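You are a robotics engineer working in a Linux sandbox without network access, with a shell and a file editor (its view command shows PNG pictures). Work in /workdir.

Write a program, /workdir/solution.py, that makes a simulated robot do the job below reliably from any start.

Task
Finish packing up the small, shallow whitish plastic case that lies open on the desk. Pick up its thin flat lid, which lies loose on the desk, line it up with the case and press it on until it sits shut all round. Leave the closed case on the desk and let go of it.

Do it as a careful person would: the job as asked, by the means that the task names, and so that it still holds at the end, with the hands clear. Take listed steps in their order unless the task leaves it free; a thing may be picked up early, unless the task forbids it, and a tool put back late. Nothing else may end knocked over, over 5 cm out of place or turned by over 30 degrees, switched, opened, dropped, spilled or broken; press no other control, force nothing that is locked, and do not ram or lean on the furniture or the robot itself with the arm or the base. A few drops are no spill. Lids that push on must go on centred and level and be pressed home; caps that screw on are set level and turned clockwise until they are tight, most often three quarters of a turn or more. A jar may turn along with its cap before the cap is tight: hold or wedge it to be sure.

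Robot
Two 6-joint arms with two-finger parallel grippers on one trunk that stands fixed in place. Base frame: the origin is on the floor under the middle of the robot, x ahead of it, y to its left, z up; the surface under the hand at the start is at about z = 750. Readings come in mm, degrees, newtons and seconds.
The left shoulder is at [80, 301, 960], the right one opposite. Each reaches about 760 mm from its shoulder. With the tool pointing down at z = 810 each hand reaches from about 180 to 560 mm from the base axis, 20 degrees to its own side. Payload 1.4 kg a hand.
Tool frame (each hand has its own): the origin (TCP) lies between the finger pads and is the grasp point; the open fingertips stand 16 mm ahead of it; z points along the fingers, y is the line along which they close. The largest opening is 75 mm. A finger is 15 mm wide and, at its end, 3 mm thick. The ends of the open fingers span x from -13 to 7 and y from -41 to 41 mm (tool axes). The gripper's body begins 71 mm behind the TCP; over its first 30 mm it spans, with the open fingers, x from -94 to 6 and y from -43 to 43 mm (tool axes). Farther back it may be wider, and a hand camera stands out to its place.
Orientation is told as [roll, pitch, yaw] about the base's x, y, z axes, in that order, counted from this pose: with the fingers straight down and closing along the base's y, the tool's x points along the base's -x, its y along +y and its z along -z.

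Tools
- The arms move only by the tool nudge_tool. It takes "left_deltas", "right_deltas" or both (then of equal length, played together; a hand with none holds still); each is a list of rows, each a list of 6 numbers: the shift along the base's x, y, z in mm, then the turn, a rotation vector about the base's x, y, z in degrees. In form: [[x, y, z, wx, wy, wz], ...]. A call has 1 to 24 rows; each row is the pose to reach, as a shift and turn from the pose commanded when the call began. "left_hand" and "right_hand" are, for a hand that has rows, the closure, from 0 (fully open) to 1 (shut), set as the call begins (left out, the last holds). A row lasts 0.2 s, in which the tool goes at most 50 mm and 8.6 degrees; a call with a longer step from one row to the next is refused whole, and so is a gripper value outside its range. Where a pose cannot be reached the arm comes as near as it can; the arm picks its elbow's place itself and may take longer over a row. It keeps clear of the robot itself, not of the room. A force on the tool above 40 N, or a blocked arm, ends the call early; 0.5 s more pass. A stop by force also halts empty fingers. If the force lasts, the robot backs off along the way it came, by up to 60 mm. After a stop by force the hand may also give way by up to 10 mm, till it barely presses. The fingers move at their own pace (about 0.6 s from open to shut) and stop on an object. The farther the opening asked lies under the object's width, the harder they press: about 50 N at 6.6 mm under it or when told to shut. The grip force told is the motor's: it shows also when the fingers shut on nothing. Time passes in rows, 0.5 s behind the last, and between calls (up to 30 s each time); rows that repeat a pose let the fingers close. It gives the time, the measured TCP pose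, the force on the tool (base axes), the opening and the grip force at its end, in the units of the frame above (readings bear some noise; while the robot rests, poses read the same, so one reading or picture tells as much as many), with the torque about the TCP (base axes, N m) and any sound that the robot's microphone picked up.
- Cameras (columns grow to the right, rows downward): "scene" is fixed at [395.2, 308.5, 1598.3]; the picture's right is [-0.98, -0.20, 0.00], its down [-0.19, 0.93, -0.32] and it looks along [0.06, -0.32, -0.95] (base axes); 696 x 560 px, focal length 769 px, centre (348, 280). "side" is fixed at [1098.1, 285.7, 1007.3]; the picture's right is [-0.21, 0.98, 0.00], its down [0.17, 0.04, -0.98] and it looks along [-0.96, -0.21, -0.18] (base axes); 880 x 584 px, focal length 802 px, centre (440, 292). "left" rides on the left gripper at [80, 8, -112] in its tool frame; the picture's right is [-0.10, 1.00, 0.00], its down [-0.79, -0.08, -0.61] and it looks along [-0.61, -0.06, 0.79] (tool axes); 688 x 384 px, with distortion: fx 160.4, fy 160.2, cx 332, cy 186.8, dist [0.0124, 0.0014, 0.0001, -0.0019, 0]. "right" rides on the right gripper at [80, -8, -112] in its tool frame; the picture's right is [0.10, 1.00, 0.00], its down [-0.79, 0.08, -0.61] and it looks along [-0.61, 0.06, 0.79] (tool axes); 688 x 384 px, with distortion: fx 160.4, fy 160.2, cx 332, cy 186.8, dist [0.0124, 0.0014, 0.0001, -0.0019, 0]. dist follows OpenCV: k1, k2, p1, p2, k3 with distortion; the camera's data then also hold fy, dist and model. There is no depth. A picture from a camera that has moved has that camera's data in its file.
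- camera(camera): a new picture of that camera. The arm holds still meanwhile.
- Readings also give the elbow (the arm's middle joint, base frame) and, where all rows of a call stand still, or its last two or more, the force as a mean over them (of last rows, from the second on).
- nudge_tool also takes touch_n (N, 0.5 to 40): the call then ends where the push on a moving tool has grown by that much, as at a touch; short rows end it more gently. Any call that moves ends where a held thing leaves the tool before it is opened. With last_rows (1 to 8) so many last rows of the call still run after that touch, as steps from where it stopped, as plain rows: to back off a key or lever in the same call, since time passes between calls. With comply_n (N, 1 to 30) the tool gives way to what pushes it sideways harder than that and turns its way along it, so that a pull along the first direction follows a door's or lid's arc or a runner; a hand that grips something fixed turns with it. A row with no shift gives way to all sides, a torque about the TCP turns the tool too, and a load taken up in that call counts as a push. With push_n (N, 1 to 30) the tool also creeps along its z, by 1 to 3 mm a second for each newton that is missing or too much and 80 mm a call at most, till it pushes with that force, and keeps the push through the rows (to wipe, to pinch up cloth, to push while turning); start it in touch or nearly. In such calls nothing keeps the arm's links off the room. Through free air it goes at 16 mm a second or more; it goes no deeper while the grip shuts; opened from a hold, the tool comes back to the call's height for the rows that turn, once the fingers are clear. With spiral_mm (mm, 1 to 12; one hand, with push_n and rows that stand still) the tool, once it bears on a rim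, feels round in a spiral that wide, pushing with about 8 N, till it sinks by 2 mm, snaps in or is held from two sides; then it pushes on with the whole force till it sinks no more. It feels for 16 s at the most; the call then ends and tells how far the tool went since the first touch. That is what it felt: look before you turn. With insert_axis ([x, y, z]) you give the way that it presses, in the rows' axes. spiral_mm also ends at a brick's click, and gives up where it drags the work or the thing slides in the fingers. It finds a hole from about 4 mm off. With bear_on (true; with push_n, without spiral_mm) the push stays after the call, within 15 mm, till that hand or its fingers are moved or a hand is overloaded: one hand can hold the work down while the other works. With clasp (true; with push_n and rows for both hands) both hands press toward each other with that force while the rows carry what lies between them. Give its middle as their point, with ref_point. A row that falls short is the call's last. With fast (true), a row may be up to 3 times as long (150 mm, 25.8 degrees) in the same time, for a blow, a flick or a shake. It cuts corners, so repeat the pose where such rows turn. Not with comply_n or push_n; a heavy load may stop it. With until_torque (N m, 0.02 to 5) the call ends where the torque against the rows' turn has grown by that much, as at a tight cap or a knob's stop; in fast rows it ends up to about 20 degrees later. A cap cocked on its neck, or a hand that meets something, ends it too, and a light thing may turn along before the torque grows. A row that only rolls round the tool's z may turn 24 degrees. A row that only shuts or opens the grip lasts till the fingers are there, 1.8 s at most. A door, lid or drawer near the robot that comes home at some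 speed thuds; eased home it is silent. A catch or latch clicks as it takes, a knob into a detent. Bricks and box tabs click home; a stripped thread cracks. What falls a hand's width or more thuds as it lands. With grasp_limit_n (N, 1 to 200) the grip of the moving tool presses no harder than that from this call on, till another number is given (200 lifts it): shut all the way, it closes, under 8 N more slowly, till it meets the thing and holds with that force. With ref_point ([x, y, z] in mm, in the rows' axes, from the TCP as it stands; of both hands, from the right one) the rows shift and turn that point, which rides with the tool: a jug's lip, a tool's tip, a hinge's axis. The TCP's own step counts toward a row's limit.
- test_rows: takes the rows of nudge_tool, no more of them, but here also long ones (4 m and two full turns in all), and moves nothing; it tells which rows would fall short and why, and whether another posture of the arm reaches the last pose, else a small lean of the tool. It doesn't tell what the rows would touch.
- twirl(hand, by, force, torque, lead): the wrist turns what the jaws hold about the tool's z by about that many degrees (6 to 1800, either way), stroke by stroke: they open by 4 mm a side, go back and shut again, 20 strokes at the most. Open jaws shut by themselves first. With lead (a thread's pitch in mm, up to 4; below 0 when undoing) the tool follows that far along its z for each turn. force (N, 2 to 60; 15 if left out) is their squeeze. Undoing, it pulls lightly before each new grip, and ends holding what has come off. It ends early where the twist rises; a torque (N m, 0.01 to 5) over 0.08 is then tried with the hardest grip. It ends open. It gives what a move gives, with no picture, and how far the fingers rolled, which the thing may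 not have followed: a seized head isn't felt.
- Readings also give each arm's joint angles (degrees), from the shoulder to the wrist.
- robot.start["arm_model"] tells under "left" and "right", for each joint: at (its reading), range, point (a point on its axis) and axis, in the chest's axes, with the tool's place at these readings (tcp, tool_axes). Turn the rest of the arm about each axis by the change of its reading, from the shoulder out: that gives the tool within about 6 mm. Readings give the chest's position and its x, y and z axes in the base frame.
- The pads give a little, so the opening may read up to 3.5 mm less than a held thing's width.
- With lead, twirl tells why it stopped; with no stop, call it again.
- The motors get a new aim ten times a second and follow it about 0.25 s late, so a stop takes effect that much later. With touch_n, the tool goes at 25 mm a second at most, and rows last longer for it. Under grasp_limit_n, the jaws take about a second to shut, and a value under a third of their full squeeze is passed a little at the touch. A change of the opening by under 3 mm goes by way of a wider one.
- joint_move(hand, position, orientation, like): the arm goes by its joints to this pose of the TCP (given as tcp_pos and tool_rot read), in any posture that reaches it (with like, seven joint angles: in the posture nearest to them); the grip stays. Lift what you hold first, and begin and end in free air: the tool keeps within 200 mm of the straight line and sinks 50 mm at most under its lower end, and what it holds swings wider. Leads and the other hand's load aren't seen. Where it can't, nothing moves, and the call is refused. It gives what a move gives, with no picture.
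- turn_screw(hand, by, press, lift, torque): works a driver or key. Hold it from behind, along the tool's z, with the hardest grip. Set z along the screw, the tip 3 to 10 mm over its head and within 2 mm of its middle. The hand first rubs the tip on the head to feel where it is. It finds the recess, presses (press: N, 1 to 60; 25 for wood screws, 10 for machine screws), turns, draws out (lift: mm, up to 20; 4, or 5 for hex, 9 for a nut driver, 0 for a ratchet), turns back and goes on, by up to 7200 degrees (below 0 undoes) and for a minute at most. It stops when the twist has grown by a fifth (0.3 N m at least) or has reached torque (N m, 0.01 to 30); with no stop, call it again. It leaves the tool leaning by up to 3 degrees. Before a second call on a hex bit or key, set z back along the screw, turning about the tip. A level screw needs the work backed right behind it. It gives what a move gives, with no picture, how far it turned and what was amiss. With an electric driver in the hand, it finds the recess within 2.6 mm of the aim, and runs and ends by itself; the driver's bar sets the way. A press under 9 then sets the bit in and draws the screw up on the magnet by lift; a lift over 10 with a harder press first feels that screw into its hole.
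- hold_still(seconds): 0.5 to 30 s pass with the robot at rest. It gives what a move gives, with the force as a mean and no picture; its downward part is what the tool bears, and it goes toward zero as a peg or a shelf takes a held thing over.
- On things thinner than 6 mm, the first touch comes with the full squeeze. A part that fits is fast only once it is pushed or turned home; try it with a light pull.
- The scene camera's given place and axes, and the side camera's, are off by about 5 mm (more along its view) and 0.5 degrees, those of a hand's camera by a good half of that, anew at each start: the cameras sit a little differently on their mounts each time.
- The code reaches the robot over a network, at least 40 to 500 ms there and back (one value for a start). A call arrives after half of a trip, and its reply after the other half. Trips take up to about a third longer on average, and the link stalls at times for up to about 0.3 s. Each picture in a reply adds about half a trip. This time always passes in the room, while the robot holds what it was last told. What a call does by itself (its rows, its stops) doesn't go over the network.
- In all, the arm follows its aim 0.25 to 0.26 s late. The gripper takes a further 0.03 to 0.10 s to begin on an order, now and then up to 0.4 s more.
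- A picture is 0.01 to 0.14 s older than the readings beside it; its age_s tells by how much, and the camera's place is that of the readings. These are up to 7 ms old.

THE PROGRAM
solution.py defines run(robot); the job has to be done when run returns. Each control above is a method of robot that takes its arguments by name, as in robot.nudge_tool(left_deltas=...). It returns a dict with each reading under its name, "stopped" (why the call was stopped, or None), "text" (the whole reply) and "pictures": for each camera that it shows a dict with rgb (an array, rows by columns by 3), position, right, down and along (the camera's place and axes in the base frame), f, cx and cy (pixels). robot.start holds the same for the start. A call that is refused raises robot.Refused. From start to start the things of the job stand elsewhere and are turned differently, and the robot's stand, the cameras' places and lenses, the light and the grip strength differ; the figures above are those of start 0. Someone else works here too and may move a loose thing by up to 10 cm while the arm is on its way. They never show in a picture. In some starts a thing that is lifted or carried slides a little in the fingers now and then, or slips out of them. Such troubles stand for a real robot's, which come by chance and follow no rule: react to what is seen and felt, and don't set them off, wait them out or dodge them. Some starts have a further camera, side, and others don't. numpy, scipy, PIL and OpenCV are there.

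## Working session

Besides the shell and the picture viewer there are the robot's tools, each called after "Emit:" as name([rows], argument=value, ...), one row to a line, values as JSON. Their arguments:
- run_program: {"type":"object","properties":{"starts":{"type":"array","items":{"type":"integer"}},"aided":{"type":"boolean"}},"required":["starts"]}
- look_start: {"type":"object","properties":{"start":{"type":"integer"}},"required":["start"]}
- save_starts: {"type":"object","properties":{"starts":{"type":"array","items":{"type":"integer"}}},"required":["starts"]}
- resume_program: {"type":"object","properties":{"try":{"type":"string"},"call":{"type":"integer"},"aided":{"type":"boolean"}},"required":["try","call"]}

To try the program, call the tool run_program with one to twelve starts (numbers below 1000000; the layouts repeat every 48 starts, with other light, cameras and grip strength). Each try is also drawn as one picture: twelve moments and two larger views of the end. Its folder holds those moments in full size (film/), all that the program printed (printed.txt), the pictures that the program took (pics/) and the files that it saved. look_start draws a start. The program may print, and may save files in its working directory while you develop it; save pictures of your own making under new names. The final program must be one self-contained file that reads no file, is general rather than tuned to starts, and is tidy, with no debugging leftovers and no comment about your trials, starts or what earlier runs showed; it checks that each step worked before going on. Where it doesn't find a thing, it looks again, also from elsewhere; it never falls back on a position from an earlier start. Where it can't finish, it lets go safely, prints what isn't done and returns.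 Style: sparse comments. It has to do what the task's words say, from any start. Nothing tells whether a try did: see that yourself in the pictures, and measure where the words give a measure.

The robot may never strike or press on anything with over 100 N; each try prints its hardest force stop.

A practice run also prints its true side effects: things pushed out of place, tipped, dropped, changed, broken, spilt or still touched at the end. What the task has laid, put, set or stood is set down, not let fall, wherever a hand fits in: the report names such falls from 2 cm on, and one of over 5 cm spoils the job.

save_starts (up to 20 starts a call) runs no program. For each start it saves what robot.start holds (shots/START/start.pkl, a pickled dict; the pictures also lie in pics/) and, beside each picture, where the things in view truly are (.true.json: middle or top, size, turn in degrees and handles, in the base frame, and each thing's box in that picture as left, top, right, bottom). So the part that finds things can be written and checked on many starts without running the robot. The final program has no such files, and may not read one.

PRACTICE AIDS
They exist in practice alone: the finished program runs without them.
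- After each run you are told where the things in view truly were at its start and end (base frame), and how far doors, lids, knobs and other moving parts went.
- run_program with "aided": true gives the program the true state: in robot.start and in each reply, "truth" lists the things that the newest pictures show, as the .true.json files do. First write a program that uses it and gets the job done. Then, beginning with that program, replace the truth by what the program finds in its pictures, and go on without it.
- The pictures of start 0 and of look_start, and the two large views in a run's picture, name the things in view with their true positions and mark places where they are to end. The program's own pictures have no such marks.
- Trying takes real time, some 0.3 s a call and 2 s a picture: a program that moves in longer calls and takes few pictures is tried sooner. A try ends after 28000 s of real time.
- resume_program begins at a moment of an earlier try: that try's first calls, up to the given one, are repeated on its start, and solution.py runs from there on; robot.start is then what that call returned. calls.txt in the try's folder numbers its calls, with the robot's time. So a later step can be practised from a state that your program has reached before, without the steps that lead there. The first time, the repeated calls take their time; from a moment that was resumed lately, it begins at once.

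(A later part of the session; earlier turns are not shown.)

View /workdir/v/c.png

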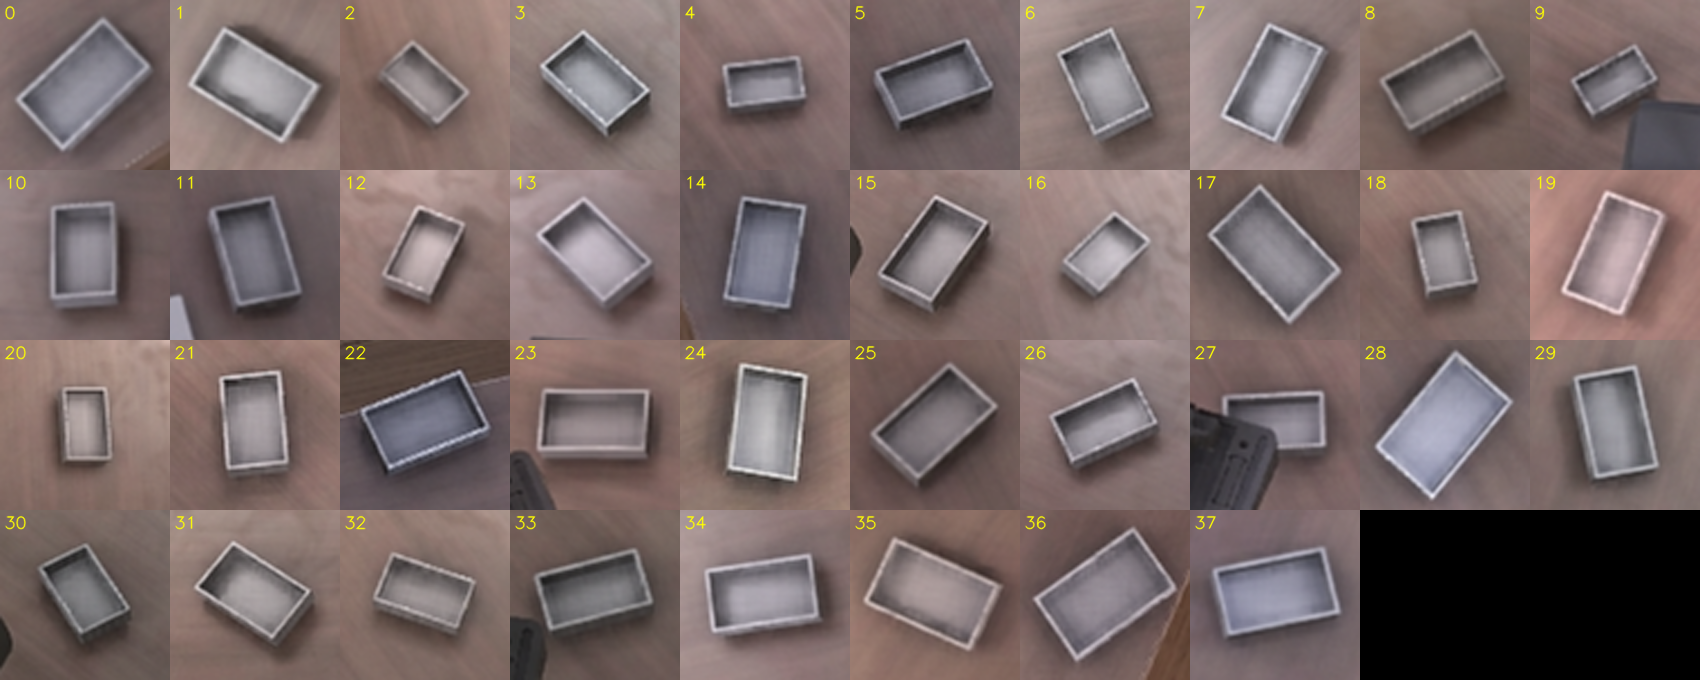

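```bash
cd /workdir && ls && cat kin.py && cat lib1.py
```

```text
__pycache__
crops.py
e1.py
e2.py
e3.py
e4.py
e5.py
e6.py
e7.py
kin.py
lib0.py
lib1.py
mont.py
ortho_t.py
pics
runs
shots
show.py
solution.py
start0
v
vis0.py
vw.py
import numpy as np,pickle
from scipy.spatial.transform import Rotation as Rot
from scipy.optimize import least_squares
R0=np.diag([-1.,1,-1])
class Kin:
    def __init__(s,start,hand):
        m=start['arm_model'][hand]; idx=[i for i,a in enumerate(m['axis']) if np.linalg.norm(a)>.5]
        s.idx=idx
        C=np.array(start['chest axes']).T; c=np.array(start['chest position'])
        s.q0=np.array(m['at'])[idx]; s.lim=np.array(m['range'])[idx]
        s.pt=np.array(m['point'])[idx]@C.T+c; s.ax=np.array(m['axis'])[idx]@C.T; s.ax/=np.linalg.norm(s.ax,axis=1)[:,None]
        s.p=C@np.array(m['tcp'])+c; s.R=Rot.from_matrix(C@np.array(m['tool_axes']).T).as_matrix()
    def fk(s,q):
        R=np.eye(3);t=np.zeros(3);A=[];P=[]
        for a,p,d in zip(s.ax,s.pt,np.radians(q-s.q0)):
            A.append(R@a);P.append(R@p+t)
            r=Rot.from_rotvec(a*d).as_matrix(); t=t+R@(p-r@p); R=R@r
        return R@s.p+t,R@s.R,np.array(A),np.array(P)
    def ik(s,p,R,q=None):
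        q=s.q0.copy() if q is None else q.copy()
        for i in range(100):
            pp,RR,A,P=s.fk(q)
            e=np.r_[p-pp,200*Rot.from_matrix(R@RR.T).as_rotvec()]
            if np.linalg.norm(e)<.05:break
            J=np.vstack([np.cross(A,pp-P).T,200*A.T])
            dq=np.degrees(np.linalg.solve(J.T@J+25*np.eye(6),J.T@e)); dq*=min(1,15/np.abs(dq).max())
            q=np.clip(q+dq,s.lim[:,0],s.lim[:,1])
        return q,np.linalg.norm(e)
def pose(az,tilt,roll=0):
    return Rot.from_euler('z',az,degrees=True).as_matrix()@Rot.from_euler('y',-tilt,degrees=True).as_matrix()@Rot.from_euler('z',roll,degrees=True).as_matrix()@R0
if __name__=='__main__':
    d=pickle.load(open('shots/0/start.pkl','rb')); k=Kin(d,'left')
    def maxr(az,tilt,roll,z=752):
        R=pose(az,tilt,roll); lo,hi=380,800; qq=None
        while hi-lo>1:
            r=(lo+hi)/2; p=np.array([60+r,300,z])-R@[0,0,16]
            q,e=k.ik(p,R)
            if e<.5: lo=r;qq=q
            else: hi=r
        return lo,qq
    for tilt in (0,10,20,25,30,35,40,45,50):
        print(tilt,[int(maxr(az,tilt,0)[0]) for az in (0,15,30,45,60,90)],np.round(maxr(0,tilt,0)[1]),'roll90',[int(maxr(0,tilt,r)[0]) for r in (45,90,115)])
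import sys; sys.path.insert(0,'/workdir')
import numpy as np, pickle, os, json
from scipy.spatial.transform import Rotation as Rot
from kin import Kin
from vis0 import *
np.set_printoptions(precision=2,suppress=True,linewidth=200)
R0=np.diag([-1.,1,-1])
def pose(az,tilt,roll=0):
    return rz(az)@Rot.from_euler('y',-tilt,degrees=True).as_matrix()@rz(roll)@R0
def rv(R): return np.degrees(Rot.from_matrix(R).as_rotvec())
def mat(w): return Rot.from_rotvec(np.radians(w)).as_matrix()
LOG=[];REC=[];LF=open('log.txt','w')
def log(*a): print(*a,file=LF,flush=True)
class Arm:
    def __init__(s,robot,hand):
        s.r=robot;s.h=hand;s.k=Kin(pickle.load(open('/workdir/shots/0/start.pkl','rb')) if 'arm_model' not in robot.start else robot.start,hand);s.take(robot.start);s.cp,s.cR=s.p.copy(),s.R.copy();s.qc=s.q.copy()
    def take(s,o):
        s.o=o;s.p=np.array(o[s.h+'_tcp_pos']);s.R=Rot.from_euler('xyz',o[s.h+'_tool_rot'],degrees=True).as_matrix()@R0
        s.f=np.array(o.get(s.h+'_mean force',o[s.h+'_force']));s.q=s.k.ik(s.p,s.R,np.array(o[s.h+'_joint angles'])[s.k.idx])[0]
    def play(s,poses,grip=None,tag='',**kw):
        rows=[list(map(float,np.r_[p-s.cp,rv(R@s.cR.T)])) for p,R in poses]
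        a={s.h+'_deltas':rows}
        if grip is not None:a[s.h+'_hand']=grip
        o=s.r.nudge_tool(**a,**kw);s.take(o);s.cp,s.cR=poses[-1];s.qc=s.k.ik(s.cp,s.cR,s.q)[0]
        REC.append((s.h,s.qc,s.q,o))
        log(tag,'t',o['time'],'p',s.p,'err',(s.p-s.cp).round(1),'dq',s.q-s.qc,'F',s.f,'op',o[s.h+'_opening'],o[s.h+'_grip_force'],o['stopped'] or '',[l for l in o['text'].split('\n') if 'sound' in l or 'click' in l] or '')
        return o
    def go(s,p,R=None,step=30,hold=1,**kw):
        R=s.cR if R is None else R
        d=np.array(p)-s.cp;w=rv(R@s.cR.T)
        n=int(max(1,np.ceil(max(np.linalg.norm(d)/step,np.linalg.norm(w)/7))))
        return s.play([(s.cp+d*min(1,(i+1)/n),mat(w*min(1,(i+1)/n))@s.cR) for i in range(n+hold)],**kw)
    def goq(s,qs,**kw): return s.play([s.k.fk(q)[:2] for q in qs],**kw)
    def shot(s,cam=None,tag=''):
        o=s.r.camera(camera=cam or s.h);LOG.append((tag,cam or s.h,s.p,s.R,o));return View(o['pictures'][cam or s.h])
def save():
    pickle.dump(LOG,open('log.pkl','wb'));pickle.dump(REC,open('rec.pkl','wb'))
def truth(o,name):
    for t in o['truth']:
        if t['name']==name:return t
```

```bash
cd /workdir && cat vis0.py && cat e7.py && cat mont.py vw.py show.py
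```

```text
import numpy as np, cv2
from scipy.ndimage import map_coordinates
from scipy.optimize import least_squares
from scipy.spatial.transform import Rotation as Rot
class View:
    def __init__(s,pic):
        s.rgb=pic['rgb'];s.c=np.array(pic['position'],float)
        s.R=Rot.from_matrix(np.array([pic['right'],pic['down'],pic['along']]).T).as_matrix()
        s.f=np.array([pic['f'],pic.get('fy',pic['f'])]);s.pp=np.array([pic['cx'],pic['cy']])
        s.dist=np.array(pic.get('dist',np.zeros(5)),float)
        s.g=s.rgb.astype(np.float32).mean(2)
    def proj(s,P):
        q=(np.asarray(P)-s.c)@s.R;z=np.maximum(q[...,2],1e-3);x=q[...,0]/z;y=q[...,1]/z
        k1,k2,p1,p2,k3=s.dist;r=x*x+y*y;k=1+r*(k1+r*(k2+r*k3))
        return np.stack([x*k+2*p1*x*y+p2*(r+2*x*x),y*k+p1*(r+2*y*y)+2*p2*x*y],-1)*s.f+s.pp
    def ray(s,uv):
        K=np.array([[s.f[0],0,s.pp[0]],[0,s.f[1],s.pp[1]],[0,0,1]])
        n=cv2.undistortPoints(np.array(uv,float).reshape(-1,1,2),K,s.dist).reshape(-1,2)
        return np.c_[n,np.ones(len(n))]@s.R.T
    def onz(s,uv,z):
        d=s.ray(uv);return s.c+d*((z-s.c[2])/d[:,2])[:,None]
def rect(L,W,z=0): return np.array([[L,W,z*2],[-L,W,z*2],[-L,-W,z*2],[L,-W,z*2]])/2
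def rz(a): return Rot.from_euler('z',a,degrees=True).as_matrix()
def blob_lid(v,p,R):
    u=v.proj(p);g=v.rgb.astype(float);w=g.min(2)-.5*(g.max(2)-g.min(2))
    best=None;C=v.proj(rect(60,36)@R.T+p);A=cv2.contourArea(C.astype(np.float32))
    for th in range(40,220,8):
        n,l,st,ce=cv2.connectedComponentsWithStats((w>th).astype(np.uint8))
        for i in range(1,n):
            if .6*A<st[i,4]<1.5*A and np.hypot(*(ce[i]-u))<50:
                pts=np.argwhere(l==i)[:,::-1];hull=cv2.contourArea(cv2.convexHull(pts))
                sc=st[i,4]/hull-.2*abs(np.log(st[i,4]/A))
                if best is None or sc>best[0]:best=(sc,ce[i])
    return v.onz(best[1]+u-C.mean(0),p[2])[0]
def fit_lid(v,p,R,L=60,W=36,skip=None):
    C=rect(L,W);t=np.linspace(.08,.92,24)[:,None]
    P=np.concatenate([C[i]*(1-t)+C[(i+1)%4]*t for i in range(4)])
    N=np.repeat([[0,1,0],[-1,0,0],[0,-1,0],[1,0,0]],24,0)*1.;T=np.cross([0,0,1],N)
    if skip is not None:
        k=~skip(P);P,N,T=P[k],N[k],T[k]
    for rng in (6,4,3,2,1.5,1.5):
        u=v.proj(P@R.T+p);tt=v.proj((P+T)@R.T+p)-u;n=np.c_[tt[:,1],-tt[:,0]];n/=np.linalg.norm(n,axis=1)[:,None]
        n*=np.sign(((v.proj((P+N)@R.T+p)-u)*n).sum(1))[:,None]
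        s=np.arange(-rng-.5,rng+.51,.1);q=u[:,None]+s[None,:,None]*n[:,None]
        I=map_coordinates(v.g,[q[...,1],q[...,0]],order=3);d=I[:,:-10]-I[:,10:];k=d.argmax(1)
        m=u+s[k+5][:,None]*n
        def res(x):
            return ((v.proj(P@(Rot.from_rotvec(x[3:]).as_matrix()@R).T+p+x[:3])-m)*n).sum(1)
        r=least_squares(res,np.zeros(6),loss='soft_l1',f_scale=.3,x_scale=[1,1,1,.03,.03,.03])
        p=p+r.x[:3];R=Rot.from_rotvec(r.x[3:]).as_matrix()@R
    return p,R,np.std(r.fun)
from scipy.special import ndtr
def rim_points(L=56,W=34,wall=2,step=5):
    P=[];N=[]
    for n,half,run in (([0,1,0],W/2,L/2),([0,-1,0],W/2,L/2),([1,0,0],L/2,W/2),([-1,0,0],L/2,W/2)):
        n=np.array(n,float);t=np.cross([0,0,1],n);k=int(2*(run-wall-1.5)//step)
        for s in (np.arange(k)-(k-1)/2)*step: P.append(n*(half-wall/2)+t*s);N.append(n)
    return np.array(P),np.array(N)
def normals(v,P,N,p,R):
    T=np.cross([0,0,1],N);u=v.proj(P@R.T+p);tt=v.proj((P+T)@R.T+p)-u
    n=np.c_[tt[:,1],-tt[:,0]];n/=np.linalg.norm(n,axis=1)[:,None]
    w=((v.proj((P+N)@R.T+p)-u)*n).sum(1)
    return u,tt,n*np.sign(w)[:,None],np.abs(w)
def fit_case(v,p,R,hide=None,L=56,W=34,wall=2,prior=None,sig=.8,ranges=(5,3,2,1,1),dbg=None):
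    P0,N0=rim_points(L,W,wall);p0,R0=p,R
    for rng in ranges:
        P,N=P0,N0
        u,tt,n,w=normals(v,P,N,p,R)
        if hide is not None:
            k=np.array([min(-cv2.pointPolygonTest(h.astype(np.float32),tuple(map(float,x)),True) for h in hide)>3 for x in u])
            P,N,u,tt,n,w=P[k],N[k],u[k],tt[k],n[k],w[k]
        s=np.arange(-rng-3,rng+3.01,.1);al=np.linspace(-2,2,5)
        q=u[:,None,None]+s[None,:,None,None]*n[:,None,None]+al[None,None,:,None]*tt[:,None,None]
        I=map_coordinates(v.g,[q[...,1],q[...,0]],order=3,mode='nearest').mean(2)
        Wn=np.lib.stride_tricks.sliding_window_view(I,61,axis=1);d=np.arange(-30,31)*.1
        off=[];amp=[]
        for i in range(len(P)):
            a,b=ndtr((d+w[i]*wall/2)/sig),ndtr((d-w[i]*wall/2)/sig)
            B=np.c_[1-a,a-b,b];c=Wn[i]@np.linalg.pinv(B).T;sse=((Wn[i]-c@B.T)**2).mean(1)
            r=a-b-(a-b).mean();k=(Wn[i]@r).argmax();lo=max(0,k-10);k=lo+sse[lo:k+11].argmin()
            off.append(s[k+30]);amp.append(c[k,1]-max(c[k,0],c[k,2]))
        m=u+np.array(off)[:,None]*n;wt=np.clip(np.array(amp)/20,0,1)
        def res(x):
            RR=Rot.from_rotvec(x[3:]).as_matrix()@R
            e=((v.proj(P@RR.T+p+x[:3])-m)*n).sum(1)*wt
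            if prior is None:return e
            return np.r_[e,.2*(p+x[:3]-p0)/prior[:3],.2*np.degrees(Rot.from_matrix(RR@R0.T).as_rotvec())/prior[3:]]
        r=least_squares(res,np.zeros(6),loss='soft_l1',f_scale=.3,x_scale=[1,1,1,.03,.03,.03])
        p=p+r.x[:3];R=Rot.from_rotvec(r.x[3:]).as_matrix()@R
    if dbg is not None: dbg.append((m,wt))
    return p,R,np.std(r.fun[:len(P)])
def find_case(v,p,R,rad=25):
    P,N=rim_points();best=[]
    g=cv2.GaussianBlur(v.g,(0,0),.7)
    xs=np.arange(-rad,rad+.1,1.);O=np.stack(np.meshgrid(xs,xs,[0.]),-1).reshape(-1,1,3)
    for yaw in range(-9,10,3):
        RR=R@rz(yaw)
        def S(k):
            u=v.proj((P+k*N)@RR.T+p+O).astype(np.float32);return cv2.remap(g,u[...,0],u[...,1],cv2.INTER_LINEAR)
        sc=np.tanh((S(0)-np.maximum(S(3),S(-3)))/15).mean(1);k=sc.argmax();best.append((sc[k],p+O[k,0],RR))
    return max(best,key=lambda b:b[0])
TIP=np.array([5,0,16.])
def run(robot):
    case=truth(robot.start,'small plastic case')
    a=Arm(robot,'right' if case['centre'][1]<0 else 'left');G=pose(0,25)
    def goto(h,off=0,**kw):
        R=lR@G;a.go(lp+lR@[0,0,h]-R@TIP+off,R,**kw)
    def see():
        v=a.shot();log('   ',truth(LOG[-1][-1],'small plastic case'));return v
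    az=np.degrees(np.arctan2(case['centre'][1]-a.k.pt[0][1],case['centre'][0]-60))
    yaw=az+(case['yaw']-az+90)%180-90
    lp=np.r_[case['centre'][:2],762.];lR=rz(yaw)
    goto(100);goto(40,grip=0);v=see();_,lp,lR=find_case(v,lp,lR);lp,lR,e=fit_case(v,lp,lR);log(lp,rv(lR),e)
    goto(10);see();goto(-22,step=6,hold=2);see();a.go(a.cp,hold=0,grip=1,grasp_limit_n=12);see();a.go(a.cp,hold=0);see()
    goto(15,step=6);see();lp=lp+([-20,-60,0] if a.h=='right' else [-40,-70,0]);lR=rz(-35)@lR;goto(15,step=15);see();goto(-22,step=6,hold=2);a.go(a.cp,hold=3,grip=.3);goto(60,step=10);see()
    save()
import sys,cv2,numpy as np
def mont(ims,cols,w=None,labels=None):
    if w is None: w=max(i.shape[1] for i in ims)
    ims=[cv2.resize(i,(w,int(i.shape[0]*w/i.shape[1])),interpolation=cv2.INTER_AREA if i.shape[1]>w else cv2.INTER_CUBIC) for i in ims]
    h=max(i.shape[0] for i in ims)
    rows=(len(ims)+cols-1)//cols
    o=np.zeros((rows*h,cols*w,3),np.uint8)
    for k,i in enumerate(ims):
        if i.ndim==2: i=np.dstack([i]*3)
        r,c=divmod(k,cols); o[r*h:r*h+i.shape[0],c*w:(c+1)*w]=i
        if labels: cv2.putText(o,str(labels[k]),(c*w+4,r*h+18),0,0.55,(0,255,255),1,cv2.LINE_AA)
    return o
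if __name__=='__main__':
    out,cols,w=sys.argv[1],int(sys.argv[2]),int(sys.argv[3]); fs=sys.argv[4:]
    cv2.imwrite(out,mont([cv2.imread(f) for f in fs],cols,w,[f.replace('shots/','').replace('pics/','')[-28:] for f in fs]))
import pickle,sys,cv2,numpy as np
from mont import mont
from vis0 import View
run=sys.argv[1]; L=pickle.load(open(f'runs/{run}/log.pkl','rb'))
idx=eval(sys.argv[2]) if len(sys.argv)>2 else range(len(L))
cols=int(sys.argv[3]) if len(sys.argv)>3 else 4
ims=[];lab=[]
for i in idx:
    tag,cam,p,R,o=L[i]; v=View(o['pictures'][cam]); P=p+R@[5,0,16]; u=v.proj(P)
    r=int(v.f[0]*60/((P-v.c)@v.R[:,2]))
    c=cv2.getRectSubPix(np.ascontiguousarray(v.rgb[...,::-1]),(2*r,2*r),tuple(map(float,u.round()+.5)))
    ims.append(np.clip(c*1.3,0,255).astype(np.uint8));lab.append(f'{i} {tag}')
cv2.imwrite('v/c.png',mont(ims,cols,int(sys.argv[4]) if len(sys.argv)>4 else 400,lab))
import pickle,json,glob,sys,os
import numpy as np
for s in sorted(map(int,os.listdir('shots'))):
    if len(sys.argv)>1 and s<int(sys.argv[1]): continue
    d=pickle.load(open(f'shots/{s}/start.pkl','rb'))
    th={}
    for f in glob.glob(f'shots/{s}/pics/*.true.json'):
        for t in json.load(open(f))['things']: th[t['name']]=t
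    o=f"{s:3d} n{len(d['pictures'])} "
    for n in ('small plastic case','plastic case lid'):
        t=th[n]; c=np.array(t['centre'][:2]); o+=f"| {c.astype(int)} y{t['yaw']:.0f} z{t['foot_top_z'][0]:.0f} "
        for a,b in (('L',(60,300)),('R',(60,-300))):
            v=c-b; o+=f"{a}{np.hypot(*v):.0f}/{(t['yaw']-np.degrees(np.arctan2(v[1],v[0]))+90)%180-90:.0f} "
    print(o)
```

```bash
cd /workdir && cat e4.py e5.py e6.py; python3 show.py; cat shots/11/pics/000_scene.true.json | head -60
```

```text
TIP=np.array([5,0,16.])
def run(robot):
    lid=truth(robot.start,'plastic case lid')
    a=Arm(robot,'right');G=pose(0,25)
    lp=np.r_[lid['centre'][:2],755.];lR=rz(45)
    def goto(h,off=0,**kw):
        R=lR@G;a.go(lp+lR@[0,0,h]-R@TIP+off,R,**kw)
    def see(blob=False):
        nonlocal lp,lR
        v=a.shot()
        if blob: lp=blob_lid(v,lp,lR)
        lp,lR,e=fit_lid(v,lp,lR)
        log('  tip in lid',lR.T@(a.p+a.R@TIP-lp),rv(lR.T@a.R@G.T),round(e,2))
    goto(80);goto(40,grip=.25);see(True);goto(20);see(True);goto(5);see(True)
    off=(a.cp-a.p)*[1,1,0]
    goto(-15,off,step=5,hold=2);see()
    a.go(a.cp,hold=6,grip=1,grasp_limit_n=20);see();a.shot('side')
    goto(40,off,step=8);a.shot();a.shot('side')
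    a.go(a.cp+[0,0,100])
    a.go([720,0,960],pose(35,105));a.shot('side');a.shot()
    a.go([720,0,960],pose(35,45));a.shot('side');a.shot()
    a.go([720,0,960],pose(35,60,90));a.shot('side');a.shot()
    save()
TIP=np.array([5,0,16.])
def drag(robot):
    c=np.array(truth(robot.start,'small plastic case')['centre'])
    a=Arm(robot,'left');v=c[:2]-[60,300];az=np.degrees(np.arctan2(v[1],v[0]));u=np.r_[v/np.hypot(*v),0]
    R=pose(az,53,90)
    a.go([450,200,900],pose(az,30,45),grip=1)
    a.go(np.r_[c[:2],850]-u*40-R@TIP,R);a.shot()
    a.go(np.r_[c[:2],790]-u*3-R@TIP,R);a.shot();a.shot('side')
    a.go(np.r_[c[:2],735]-u*3-R@TIP,R,step=8,hold=2);a.shot();a.shot('side')
    for i in range(3):
        a.go(a.cp-u*50,step=6);a.shot();o=a.shot('side');log(truth(LOG[-1][-1],'small plastic case'))
    a.go(a.cp+[0,0,100]);a.shot();a.shot('scene')
def run(robot):
    case=truth(robot.start,'small plastic case')
    if case['centre'][0]>700: drag(robot);save();return
    lid=truth(robot.start,'plastic case lid')
    a=Arm(robot,'right');G=pose(0,25)
    lp=np.r_[lid['centre'][:2],755.];lR=rz(45);lp0=lp.copy()
    def goto(h,off=0,**kw):
        R=lR@G;a.go(lp+lR@[0,0,h]-R@TIP+off,R,**kw)
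    def see(blob=False):
        nonlocal lp,lR
        v=a.shot()
        if blob: lp=blob_lid(v,lp,lR)
        lp,lR,e=fit_lid(v,lp,lR)
        log('  tip in lid',lR.T@(a.p+a.R@TIP-lp),rv(lR.T@a.R@G.T),round(e,2))
    goto(80);goto(40,grip=.25);see(True);goto(20);see(True);goto(5);see(True)
    off=(a.cp-a.p)*[1,1,0]
    goto(-15,off,step=5,hold=2);see()
    a.go(a.cp,hold=6,grip=1,grasp_limit_n=20);see();a.shot('side')
    T=lR@rz(45).T; P=a.p+T@(np.r_[case['centre'][:2],765]-lp0); R=T@rz(case['yaw']-45)@T.T@a.R
    goto(60,off,step=8)
    for h in (55,35,20,8):
        a.go(P+[0,0,h],R,step=10);a.shot(tag=f'h{h}');log(a.p-P)
    off=(a.cp-a.p)*[1,1,0]
    for h in (-5,-15):
        a.go(P+off+[0,0,h],R,step=4,hold=2);a.shot(tag=f'h{h}');a.shot('side');log(a.p-P)
    for d in ([6,0],[0,6],[-6,0],[0,-6],[0,0]):
        a.go(P+off+np.r_[d,-15],R,step=2,hold=1);a.shot(tag=f'{d}');a.shot('side');log(a.p-P,truth(LOG[-1][-1],'small plastic case'))
    for h in (-30,-50,-70,-15):
        a.go(P+off+[0,0,h],R,step=4,hold=2);a.shot(tag=f'h{h}');a.shot('side');log(a.p-P)
    a.go(a.cp,hold=3,grip=.3);a.go(P+[0,0,50],step=8);a.shot();a.shot('side')
    save()
TIP=np.array([5,0,16.])
def run(robot):
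    case=truth(robot.start,'small plastic case')
    lid=truth(robot.start,'plastic case lid')
    a=Arm(robot,'right');G=pose(0,25)
    lp=np.r_[lid['centre'][:2],755.];lR=rz(45)
    def goto(h,off=0,**kw):
        R=lR@G;a.go(lp+lR@[0,0,h]-R@TIP+off,R,**kw)
    goto(80);goto(30,grip=0);v=a.shot();lp,lR,e=fit_lid(v,blob_lid(v,lp,lR),lR)
    R=lR@G;q,_=a.k.ik(lp+lR@[0,0,25]-R@TIP,R,a.q)
    rng=np.random.default_rng(0);out=[]
    for mode,(D,n) in enumerate([([1.2,-3,2.5,-2.5,2,2],1),([1.2,-3,2.5,-2.5,2,2],3),([1.2,-3,2.5,-2.5,2,2],8),([1.2,-3,-2.5,2.5,2,2],3),([1.2,-3,-2.5,2.5,2,2],8)]):
      D=np.array(D);E=[]
      for rep in range(6):
        qq=q+rng.normal(0,.2,6)
        a.goq([qq+D*.5]+[qq+D]*3+[qq+D*(1-(i+1)/n) for i in range(n)]+[qq]*2,tag=f'm{mode}',fast=True)
        v=a.shot();p1,R1,e=fit_lid(v,blob_lid(v,lp,lR),lR)
        E.append(np.r_[a.q-qq,lR.T@(a.p-a.cp),lR.T@(a.p-a.cp-p1+lp)])
      log('MODE',mode,np.mean(E,0),'\nMODE sd',np.std(E,0))
    lp=np.r_[case['centre'][:2],762.];lR=rz(case['yaw'])
    goto(60);goto(40);v=a.shot();_,lp,lR=find_case(v,lp,lR);lp,lR,e=fit_case(v,lp,lR);log(lp,rv(lR),e)
    goto(10);goto(-22,step=6,hold=2);a.go(a.cp,hold=6,grip=1,grasp_limit_n=12);a.shot()
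    goto(15,step=6);lp=lp+[20,90,0];lR=rz(20)@lR;goto(15,step=15);goto(-22,step=6,hold=2);a.go(a.cp,hold=3,grip=.3);goto(60,step=10);a.shot()
    save()
  0 n4 | [579 220] y57 z750 L525/66 R735/12 | [509 -14] y-135 z750 L548/80 R532/13 
  1 n4 | [684  20] y-49 z750 L684/-25 R701/-76 | [438 -85] y-135 z750 L540/-89 R435/15 
  2 n4 | [659 148] y75 z750 L618/89 R748/38 | [474 -49] y-135 z750 L541/85 R484/14 
  3 n4 | [610  42] y-137 z750 L608/68 R648/11 | [474 -49] y-135 z750 L541/85 R484/14 
  4 n4 | [644  98] y109 z750 L618/-52 R707/75 | [438 -85] y-135 z750 L540/-89 R435/15 
  5 n4 | [588  18] y133 z750 L599/-19 R616/-78 | [474 -49] y-135 z750 L541/85 R484/14 
  6 n4 | [589 171] y151 z750 L545/-15 R708/-71 | [474 -49] y-135 z750 L541/85 R484/14 
  7 n4 | [718  52] y66 z750 L703/87 R746/38 | [474 -49] y-135 z750 L541/85 R484/14 
  8 n4 | [602 115] y89 z750 L573/-72 R683/52 | [474  21] y-135 z750 L499/79 R524/7 
  9 n4 | [678 217] y-71 z750 L624/-63 R806/69 | [509 -14] y-135 z750 L548/80 R532/13 
 10 n4 | [635 -23] y144 z750 L660/-7 R638/-62 | [544 -49] y-135 z750 L597/81 R545/18 
 11 n4 | [547 -62] y45 z750 L607/82 R542/19 | [474 -49] y-135 z750 L541/85 R484/14 
 12 n4 | [605 -10] y153 z750 L627/3 R617/-55 | [438 -14] y-135 z750 L491/85 R474/8 
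 13 n4 | [663 -60] y10 z750 L702/41 R649/-12 | [509 -85] y-135 z750 L591/86 R498/19 
 14 n4 | [549 185] y-164 z750 L502/29 R689/-29 | [509 -14] y-135 z750 L548/80 R532/13 
 15 n4 | [635  30] y-41 z750 L635/-16 R663/-71 | [509 -14] y-135 z750 L548/80 R532/13 
 16 n4 | [660  33] y162 z750 L657/6 R686/-47 | [474 -49] y-135 z750 L541/85 R484/14 
 17 n4 | [619  57] y-105 z750 L610/-82 R663/42 | [509 -14] y-135 z750 L548/80 R532/13 
 18 n4 | [660  59] y20 z750 L647/42 R699/-11 | [474 -49] y-135 z750 L541/85 R484/14 
 19 n4 | [593 156] y60 z750 L552/75 R701/19 | [438 -85] y-135 z750 L540/-89 R435/15 
 20 n4 | [680 -76] y-135 z750 L725/76 R659/25 | [ 474 -120] y-135 z750 L590/-90 R451/22 
 21 n4 | [605 269] y8 z750 L546/11 R788/-38 | [474  21] y-135 z750 L499/79 R524/7 
 22 n4 | [468 218] y-126 z750 L416/65 R659/2 | [438 -14] y-135 z750 L491/85 R474/8 
 23 n4 | [558 113] y61 z750 L532/82 R647/21 | [438 -85] y-135 z750 L540/-89 R435/15 
 24 n4 | [682 137] y98 z750 L643/-67 R760/63 | [509 -14] y-135 z750 L548/80 R532/13 
 25 n4 | [513  47] y156 z750 L519/5 R571/-61 | [474 -49] y-135 z750 L541/85 R484/14 
 26 n4 | [735  99] y98 z750 L704/-65 R784/67 | [509 -14] y-135 z750 L548/80 R532/13 
 27 n4 | [533 259] y109 z750 L475/-66 R732/59 | [474  21] y-135 z750 L499/79 R524/7 
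 28 n4 | [547  91] y152 z750 L530/-5 R625/-67 | [509 -85] y-135 z750 L591/86 R498/19 
 29 n4 | [735  58] y-106 z750 L717/-86 R764/46 | [509 -14] y-135 z750 L548/80 R532/13 
 30 n4 | [696  83] y26 z750 L672/45 R742/-5 | [509 -85] y-135 z750 L591/86 R498/19 
 31 n4 | [747 171] y10 z750 L699/21 R833/-24 | [544 -49] y-135 z750 L597/81 R545/18 
 32 n4 | [629  -3] y78 z750 L645/-74 R642/50 | [474 -49] y-135 z750 L541/85 R484/14 
 33 n4 | [560 133] y-69 z750 L527/-51 R661/70 | [474 -49] y-135 z750 L541/85 R484/14 
 34 n4 | [714  37] y-141 z750 L705/61 R736/12 | [509 -14] y-135 z750 L548/80 R532/13 
 35 n4 | [602 134] y147 z750 L567/-16 R694/-72 | [474  21] y-135 z750 L499/79 R524/7 
 36 n4 | [519 107] y-165 z750 L498/38 R613/-27 | [509 -85] y-135 z750 L591/86 R498/19 
 37 n4 | [532 -14] y168 z750 L567/22 R552/-43 | [438 -85] y-135 z750 L540/-89 R435/15 
{"time_s": 0.0, "things": [{"name": "small plastic case", "centre": [547.0, -62.0, 756.0], "size": [56.0, 34.0, 12.0], "yaw": 45.0, "tilt": 0, "foot_top_z": [750.0, 762.0], "box": [446, 217, 487, 270]}, {"name": "plastic case lid", "centre": [474.0, -49.0, 752.0], "size": [60.0, 36.0, 5.0], "yaw": -135.0, "tilt": 0, "foot_top_z": [750.0, 755.0], "box": [403, 262, 446, 316]}, {"name": "pen", "centre": [573.0, -219.0, 755.0], "size": [142.0, 12.0, 10.0], "yaw": -65.0, "tilt": 0, "foot_top_z": [750.0, 760.0]}, {"name": "stubby screwdriver", "centre": [629.0, -148.0, 766.0], "size": [95.0, 36.0, 33.0], "yaw": -25.0, "tilt": 0, "foot_top_z": [750.0, 783.0], "handles": [[606.0, -138.0, 766.0]], "box": [530, 223, 537, 246]}]}
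```

```bash
cd /workdir && python3 vw.py 008_start11 "range(2,11)" 3 500 && grep -n "" runs/008_start11/log.txt | cut -c1-220 | head -40
```

```text
1: t 2.9 p [468.9 -54.8 852.1] err [-3.5 -4.2  0.5] dq [-0.16 -0.87  1.24 -0.03  0.31  0.46] F [-7.3 -5.4 -0.2] op 74.9 0.1  
2: t 4.1 p [475.6 -52.4 817. ] err [ 3.2 -1.8  5.4] dq [-0.29 -0.58 -0.18  0.18  0.28  0.08] F [ 0.3 -0.3  1.6] op 56.1 0.0  
3:  tip in lid [-4.61 -8.32 45.92] [ 1.22 -0.86  0.97] 0.14
4: t 5.5 p [475.6 -45.6 797.1] err [ 2.1 -2.2  6.2] dq [-0.53 -1.09  0.59 -0.26 -0.64 -0.42] F [0.5 0.4 2.1] op 56.1 0.0  
5:  tip in lid [-0.22 -5.36 25.97] [ 0.76 -0.89 -0.06] 0.15
6: t 7.0 p [475.8 -42.4 782.5] err [ 3.3 -0.5  6.5] dq [-0.35 -0.78 -0.04  0.06 -0.38 -0.35] F [ 0.3 -1.3  1.7] op 56.1 0.1  
7:  tip in lid [ 1.75 -3.32 11.52] [-0.83 -0.55  0.26] 0.21
8: t 9.4 p [474.4 -40.  767.8] err [ 4.8  1.2 11.9] dq [-0.08 -1.17 -0.71  0.97  0.25 -0.14] F [ 0.2  -0.79  4.9 ] op 56.1 0.0  
9:  tip in lid [ 2.86 -0.98 -3.36] [ 0.42 -1.01 -0.05] 0.14
10: t 13.1 p [473.7 -39.1 767.5] err [ 4.1  2.1 11.6] dq [-0.09 -1.17 -0.62  0.87 -0.16 -0.15] F [-2.01 -1.56  3.46] op 35.2 16.7  
11:  tip in lid [ 3.38 -2.7  -4.06] [-0.16 -1.26 -0.  ] 0.16
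12: t 16.3 p [463.4 -38.9 822.9] err [-2.4 -1.5 -8.7] dq [-0.09  0.72  0.71 -0.71 -0.33 -0.14] F [ 3.6  1.8 -1.6] op 35.2 16.3  
13: t 18.9 p [544.2 -53.6 837.5] err [-2.1  0.   4.1] dq [ 0.2  -1.46  1.93 -1.1   0.38  0.17] F [-6.7 -3.8 -0.3] op 35.2 16.2  
14:[-2.08  0.01 59.07]
15: t 20.3 p [546.8 -52.6 822.1] err [0.5 1.  8.7] dq [ 0.17 -1.34  0.73 -0.34  0.38  0.19] F [-0.4  0.8  1.9] op 35.2 16.6  
16:[ 0.52  1.01 43.67]
17: t 21.6 p [546.1 -53.1 806.2] err [-0.2  0.5  7.8] dq [ 0.15 -1.33  0.87 -0.27  0.33  0.14] F [-0.6  0.5  1.5] op 35.2 15.9  
18:[-0.18  0.51 27.77]
19: t 22.9 p [546.8 -52.9 794.4] err [0.5 0.7 8. ] dq [ 0.13 -1.19  0.58 -0.11  0.33  0.12] F [-1.5  0.5  1.4] op 35.2 16.4  
20:[ 0.52  0.71 15.97]
21: t 25.0 p [548.  -52.3 784.4] err [ 2.2  2.  11. ] dq [ 0.19 -1.18 -0.11  0.34  0.39  0.21] F [-0.28  0.17  3.36] op 35.2 16.3  
22:[1.72 1.31 5.97]
23: t 26.9 p [550.7 -50.6 780.8] err [ 4.9  3.7 17.4] dq [ 0.2  -1.79 -0.22  0.25  0.32  0.24] F [-2.51 -0.58  5.02] op 35.2 16.2  
24:[4.42 3.01 2.37]
25: t 28.6 p [556.6 -48.4 780.6] err [ 4.8  5.9 17.2] dq [ 0.28 -1.9   0.2  -0.48 -0.08  0.38] F [-6.6 -2.4  2.4] op 35.2 15.7  
26:[10.32  5.21  2.17] {'name': 'small plastic case', 'centre': [554.0, -58.0, 756.0], 'size': [56.0, 34.0, 12.0], 'yaw': 45.0, 'tilt': 0, 'foot_top_z': [750.0, 762.0]}
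27: t 30.7 p [555.9 -45.1 780.8] err [10.1  3.2 17.4] dq [-0.26 -1.17 -1.22  0.07 -0.35 -0.26] F [3.3 1.6 5.9] op 35.2 16.3  
28:[9.62 8.51 2.37] {'name': 'small plastic case', 'centre': [554.0, -58.0, 756.0], 'size': [56.0, 34.0, 12.0], 'yaw': 45.0, 'tilt': 0, 'foot_top_z': [750.0, 762.0]}
29: t 32.8 p [556.1 -46.  780.6] err [16.3  8.3 17.2] dq [-0.05 -0.75 -1.49 -1.8  -0.22  0.01] F [5.5 3.  2.9] op 35.2 16.2  
30:[9.82 7.61 2.17] {'name': 'small plastic case', 'centre': [554.0, -58.0, 756.0], 'size': [56.0, 34.0, 12.0], 'yaw': 45.0, 'tilt': 0, 'foot_top_z': [750.0, 762.0]}
31: t 34.9 p [557.  -49.  780.6] err [11.2 11.3 17.2] dq [ 0.37 -1.54  0.07 -2.59 -0.48  0.42] F [-0.1  1.3  1.7] op 35.2 16.0  
32:[10.72  4.61  2.17] {'name': 'small plastic case', 'centre': [554.0, -58.0, 756.0], 'size': [56.0, 34.0, 12.0], 'yaw': 45.0, 'tilt': 0, 'foot_top_z': [750.0, 762.0]}
33: t 36.6 p [555.9 -48.2 780.4] err [10.1  6.1 17. ] dq [-0.12 -1.94  0.76 -2.39 -0.76 -0.11] F [-5.2 -2.1  2.6] op 35.2 15.8  
34:[9.62 5.41 1.97] {'name': 'small plastic case', 'centre': [554.0, -58.0, 756.0], 'size': [56.0, 34.0, 12.0], 'yaw': 45.0, 'tilt': 0, 'foot_top_z': [750.0, 763.0]}
35: t 38.7 p [558.1 -46.5 779.5] err [12.3  7.8 31.1] dq [-0.05 -2.96 -0.61 -0.22 -0.74 -0.1 ] F [-7.07 -3.96  7.77] op 35.2 16.1  
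36:[11.82  7.11  1.07]
37: t 41.0 p [571.8 -39.6 778.1] err [26.  14.7 49.7] dq [-0.07 -4.24 -1.36 -1.64 -0.84 -0.04] F [-6.91 -3.58 10.72] op 35.2 16.5  
38:[25.52 14.01 -0.33]
39: t 43.3 p [585.3 -31.3 775.6] err [39.5 23.  67.2] dq [ 0.04 -5.41 -1.82 -3.6  -0.93  0.08] F [-5.47 -2.79 13.22] op 35.2 16.0  
40:[39.02 22.31 -2.83]
```

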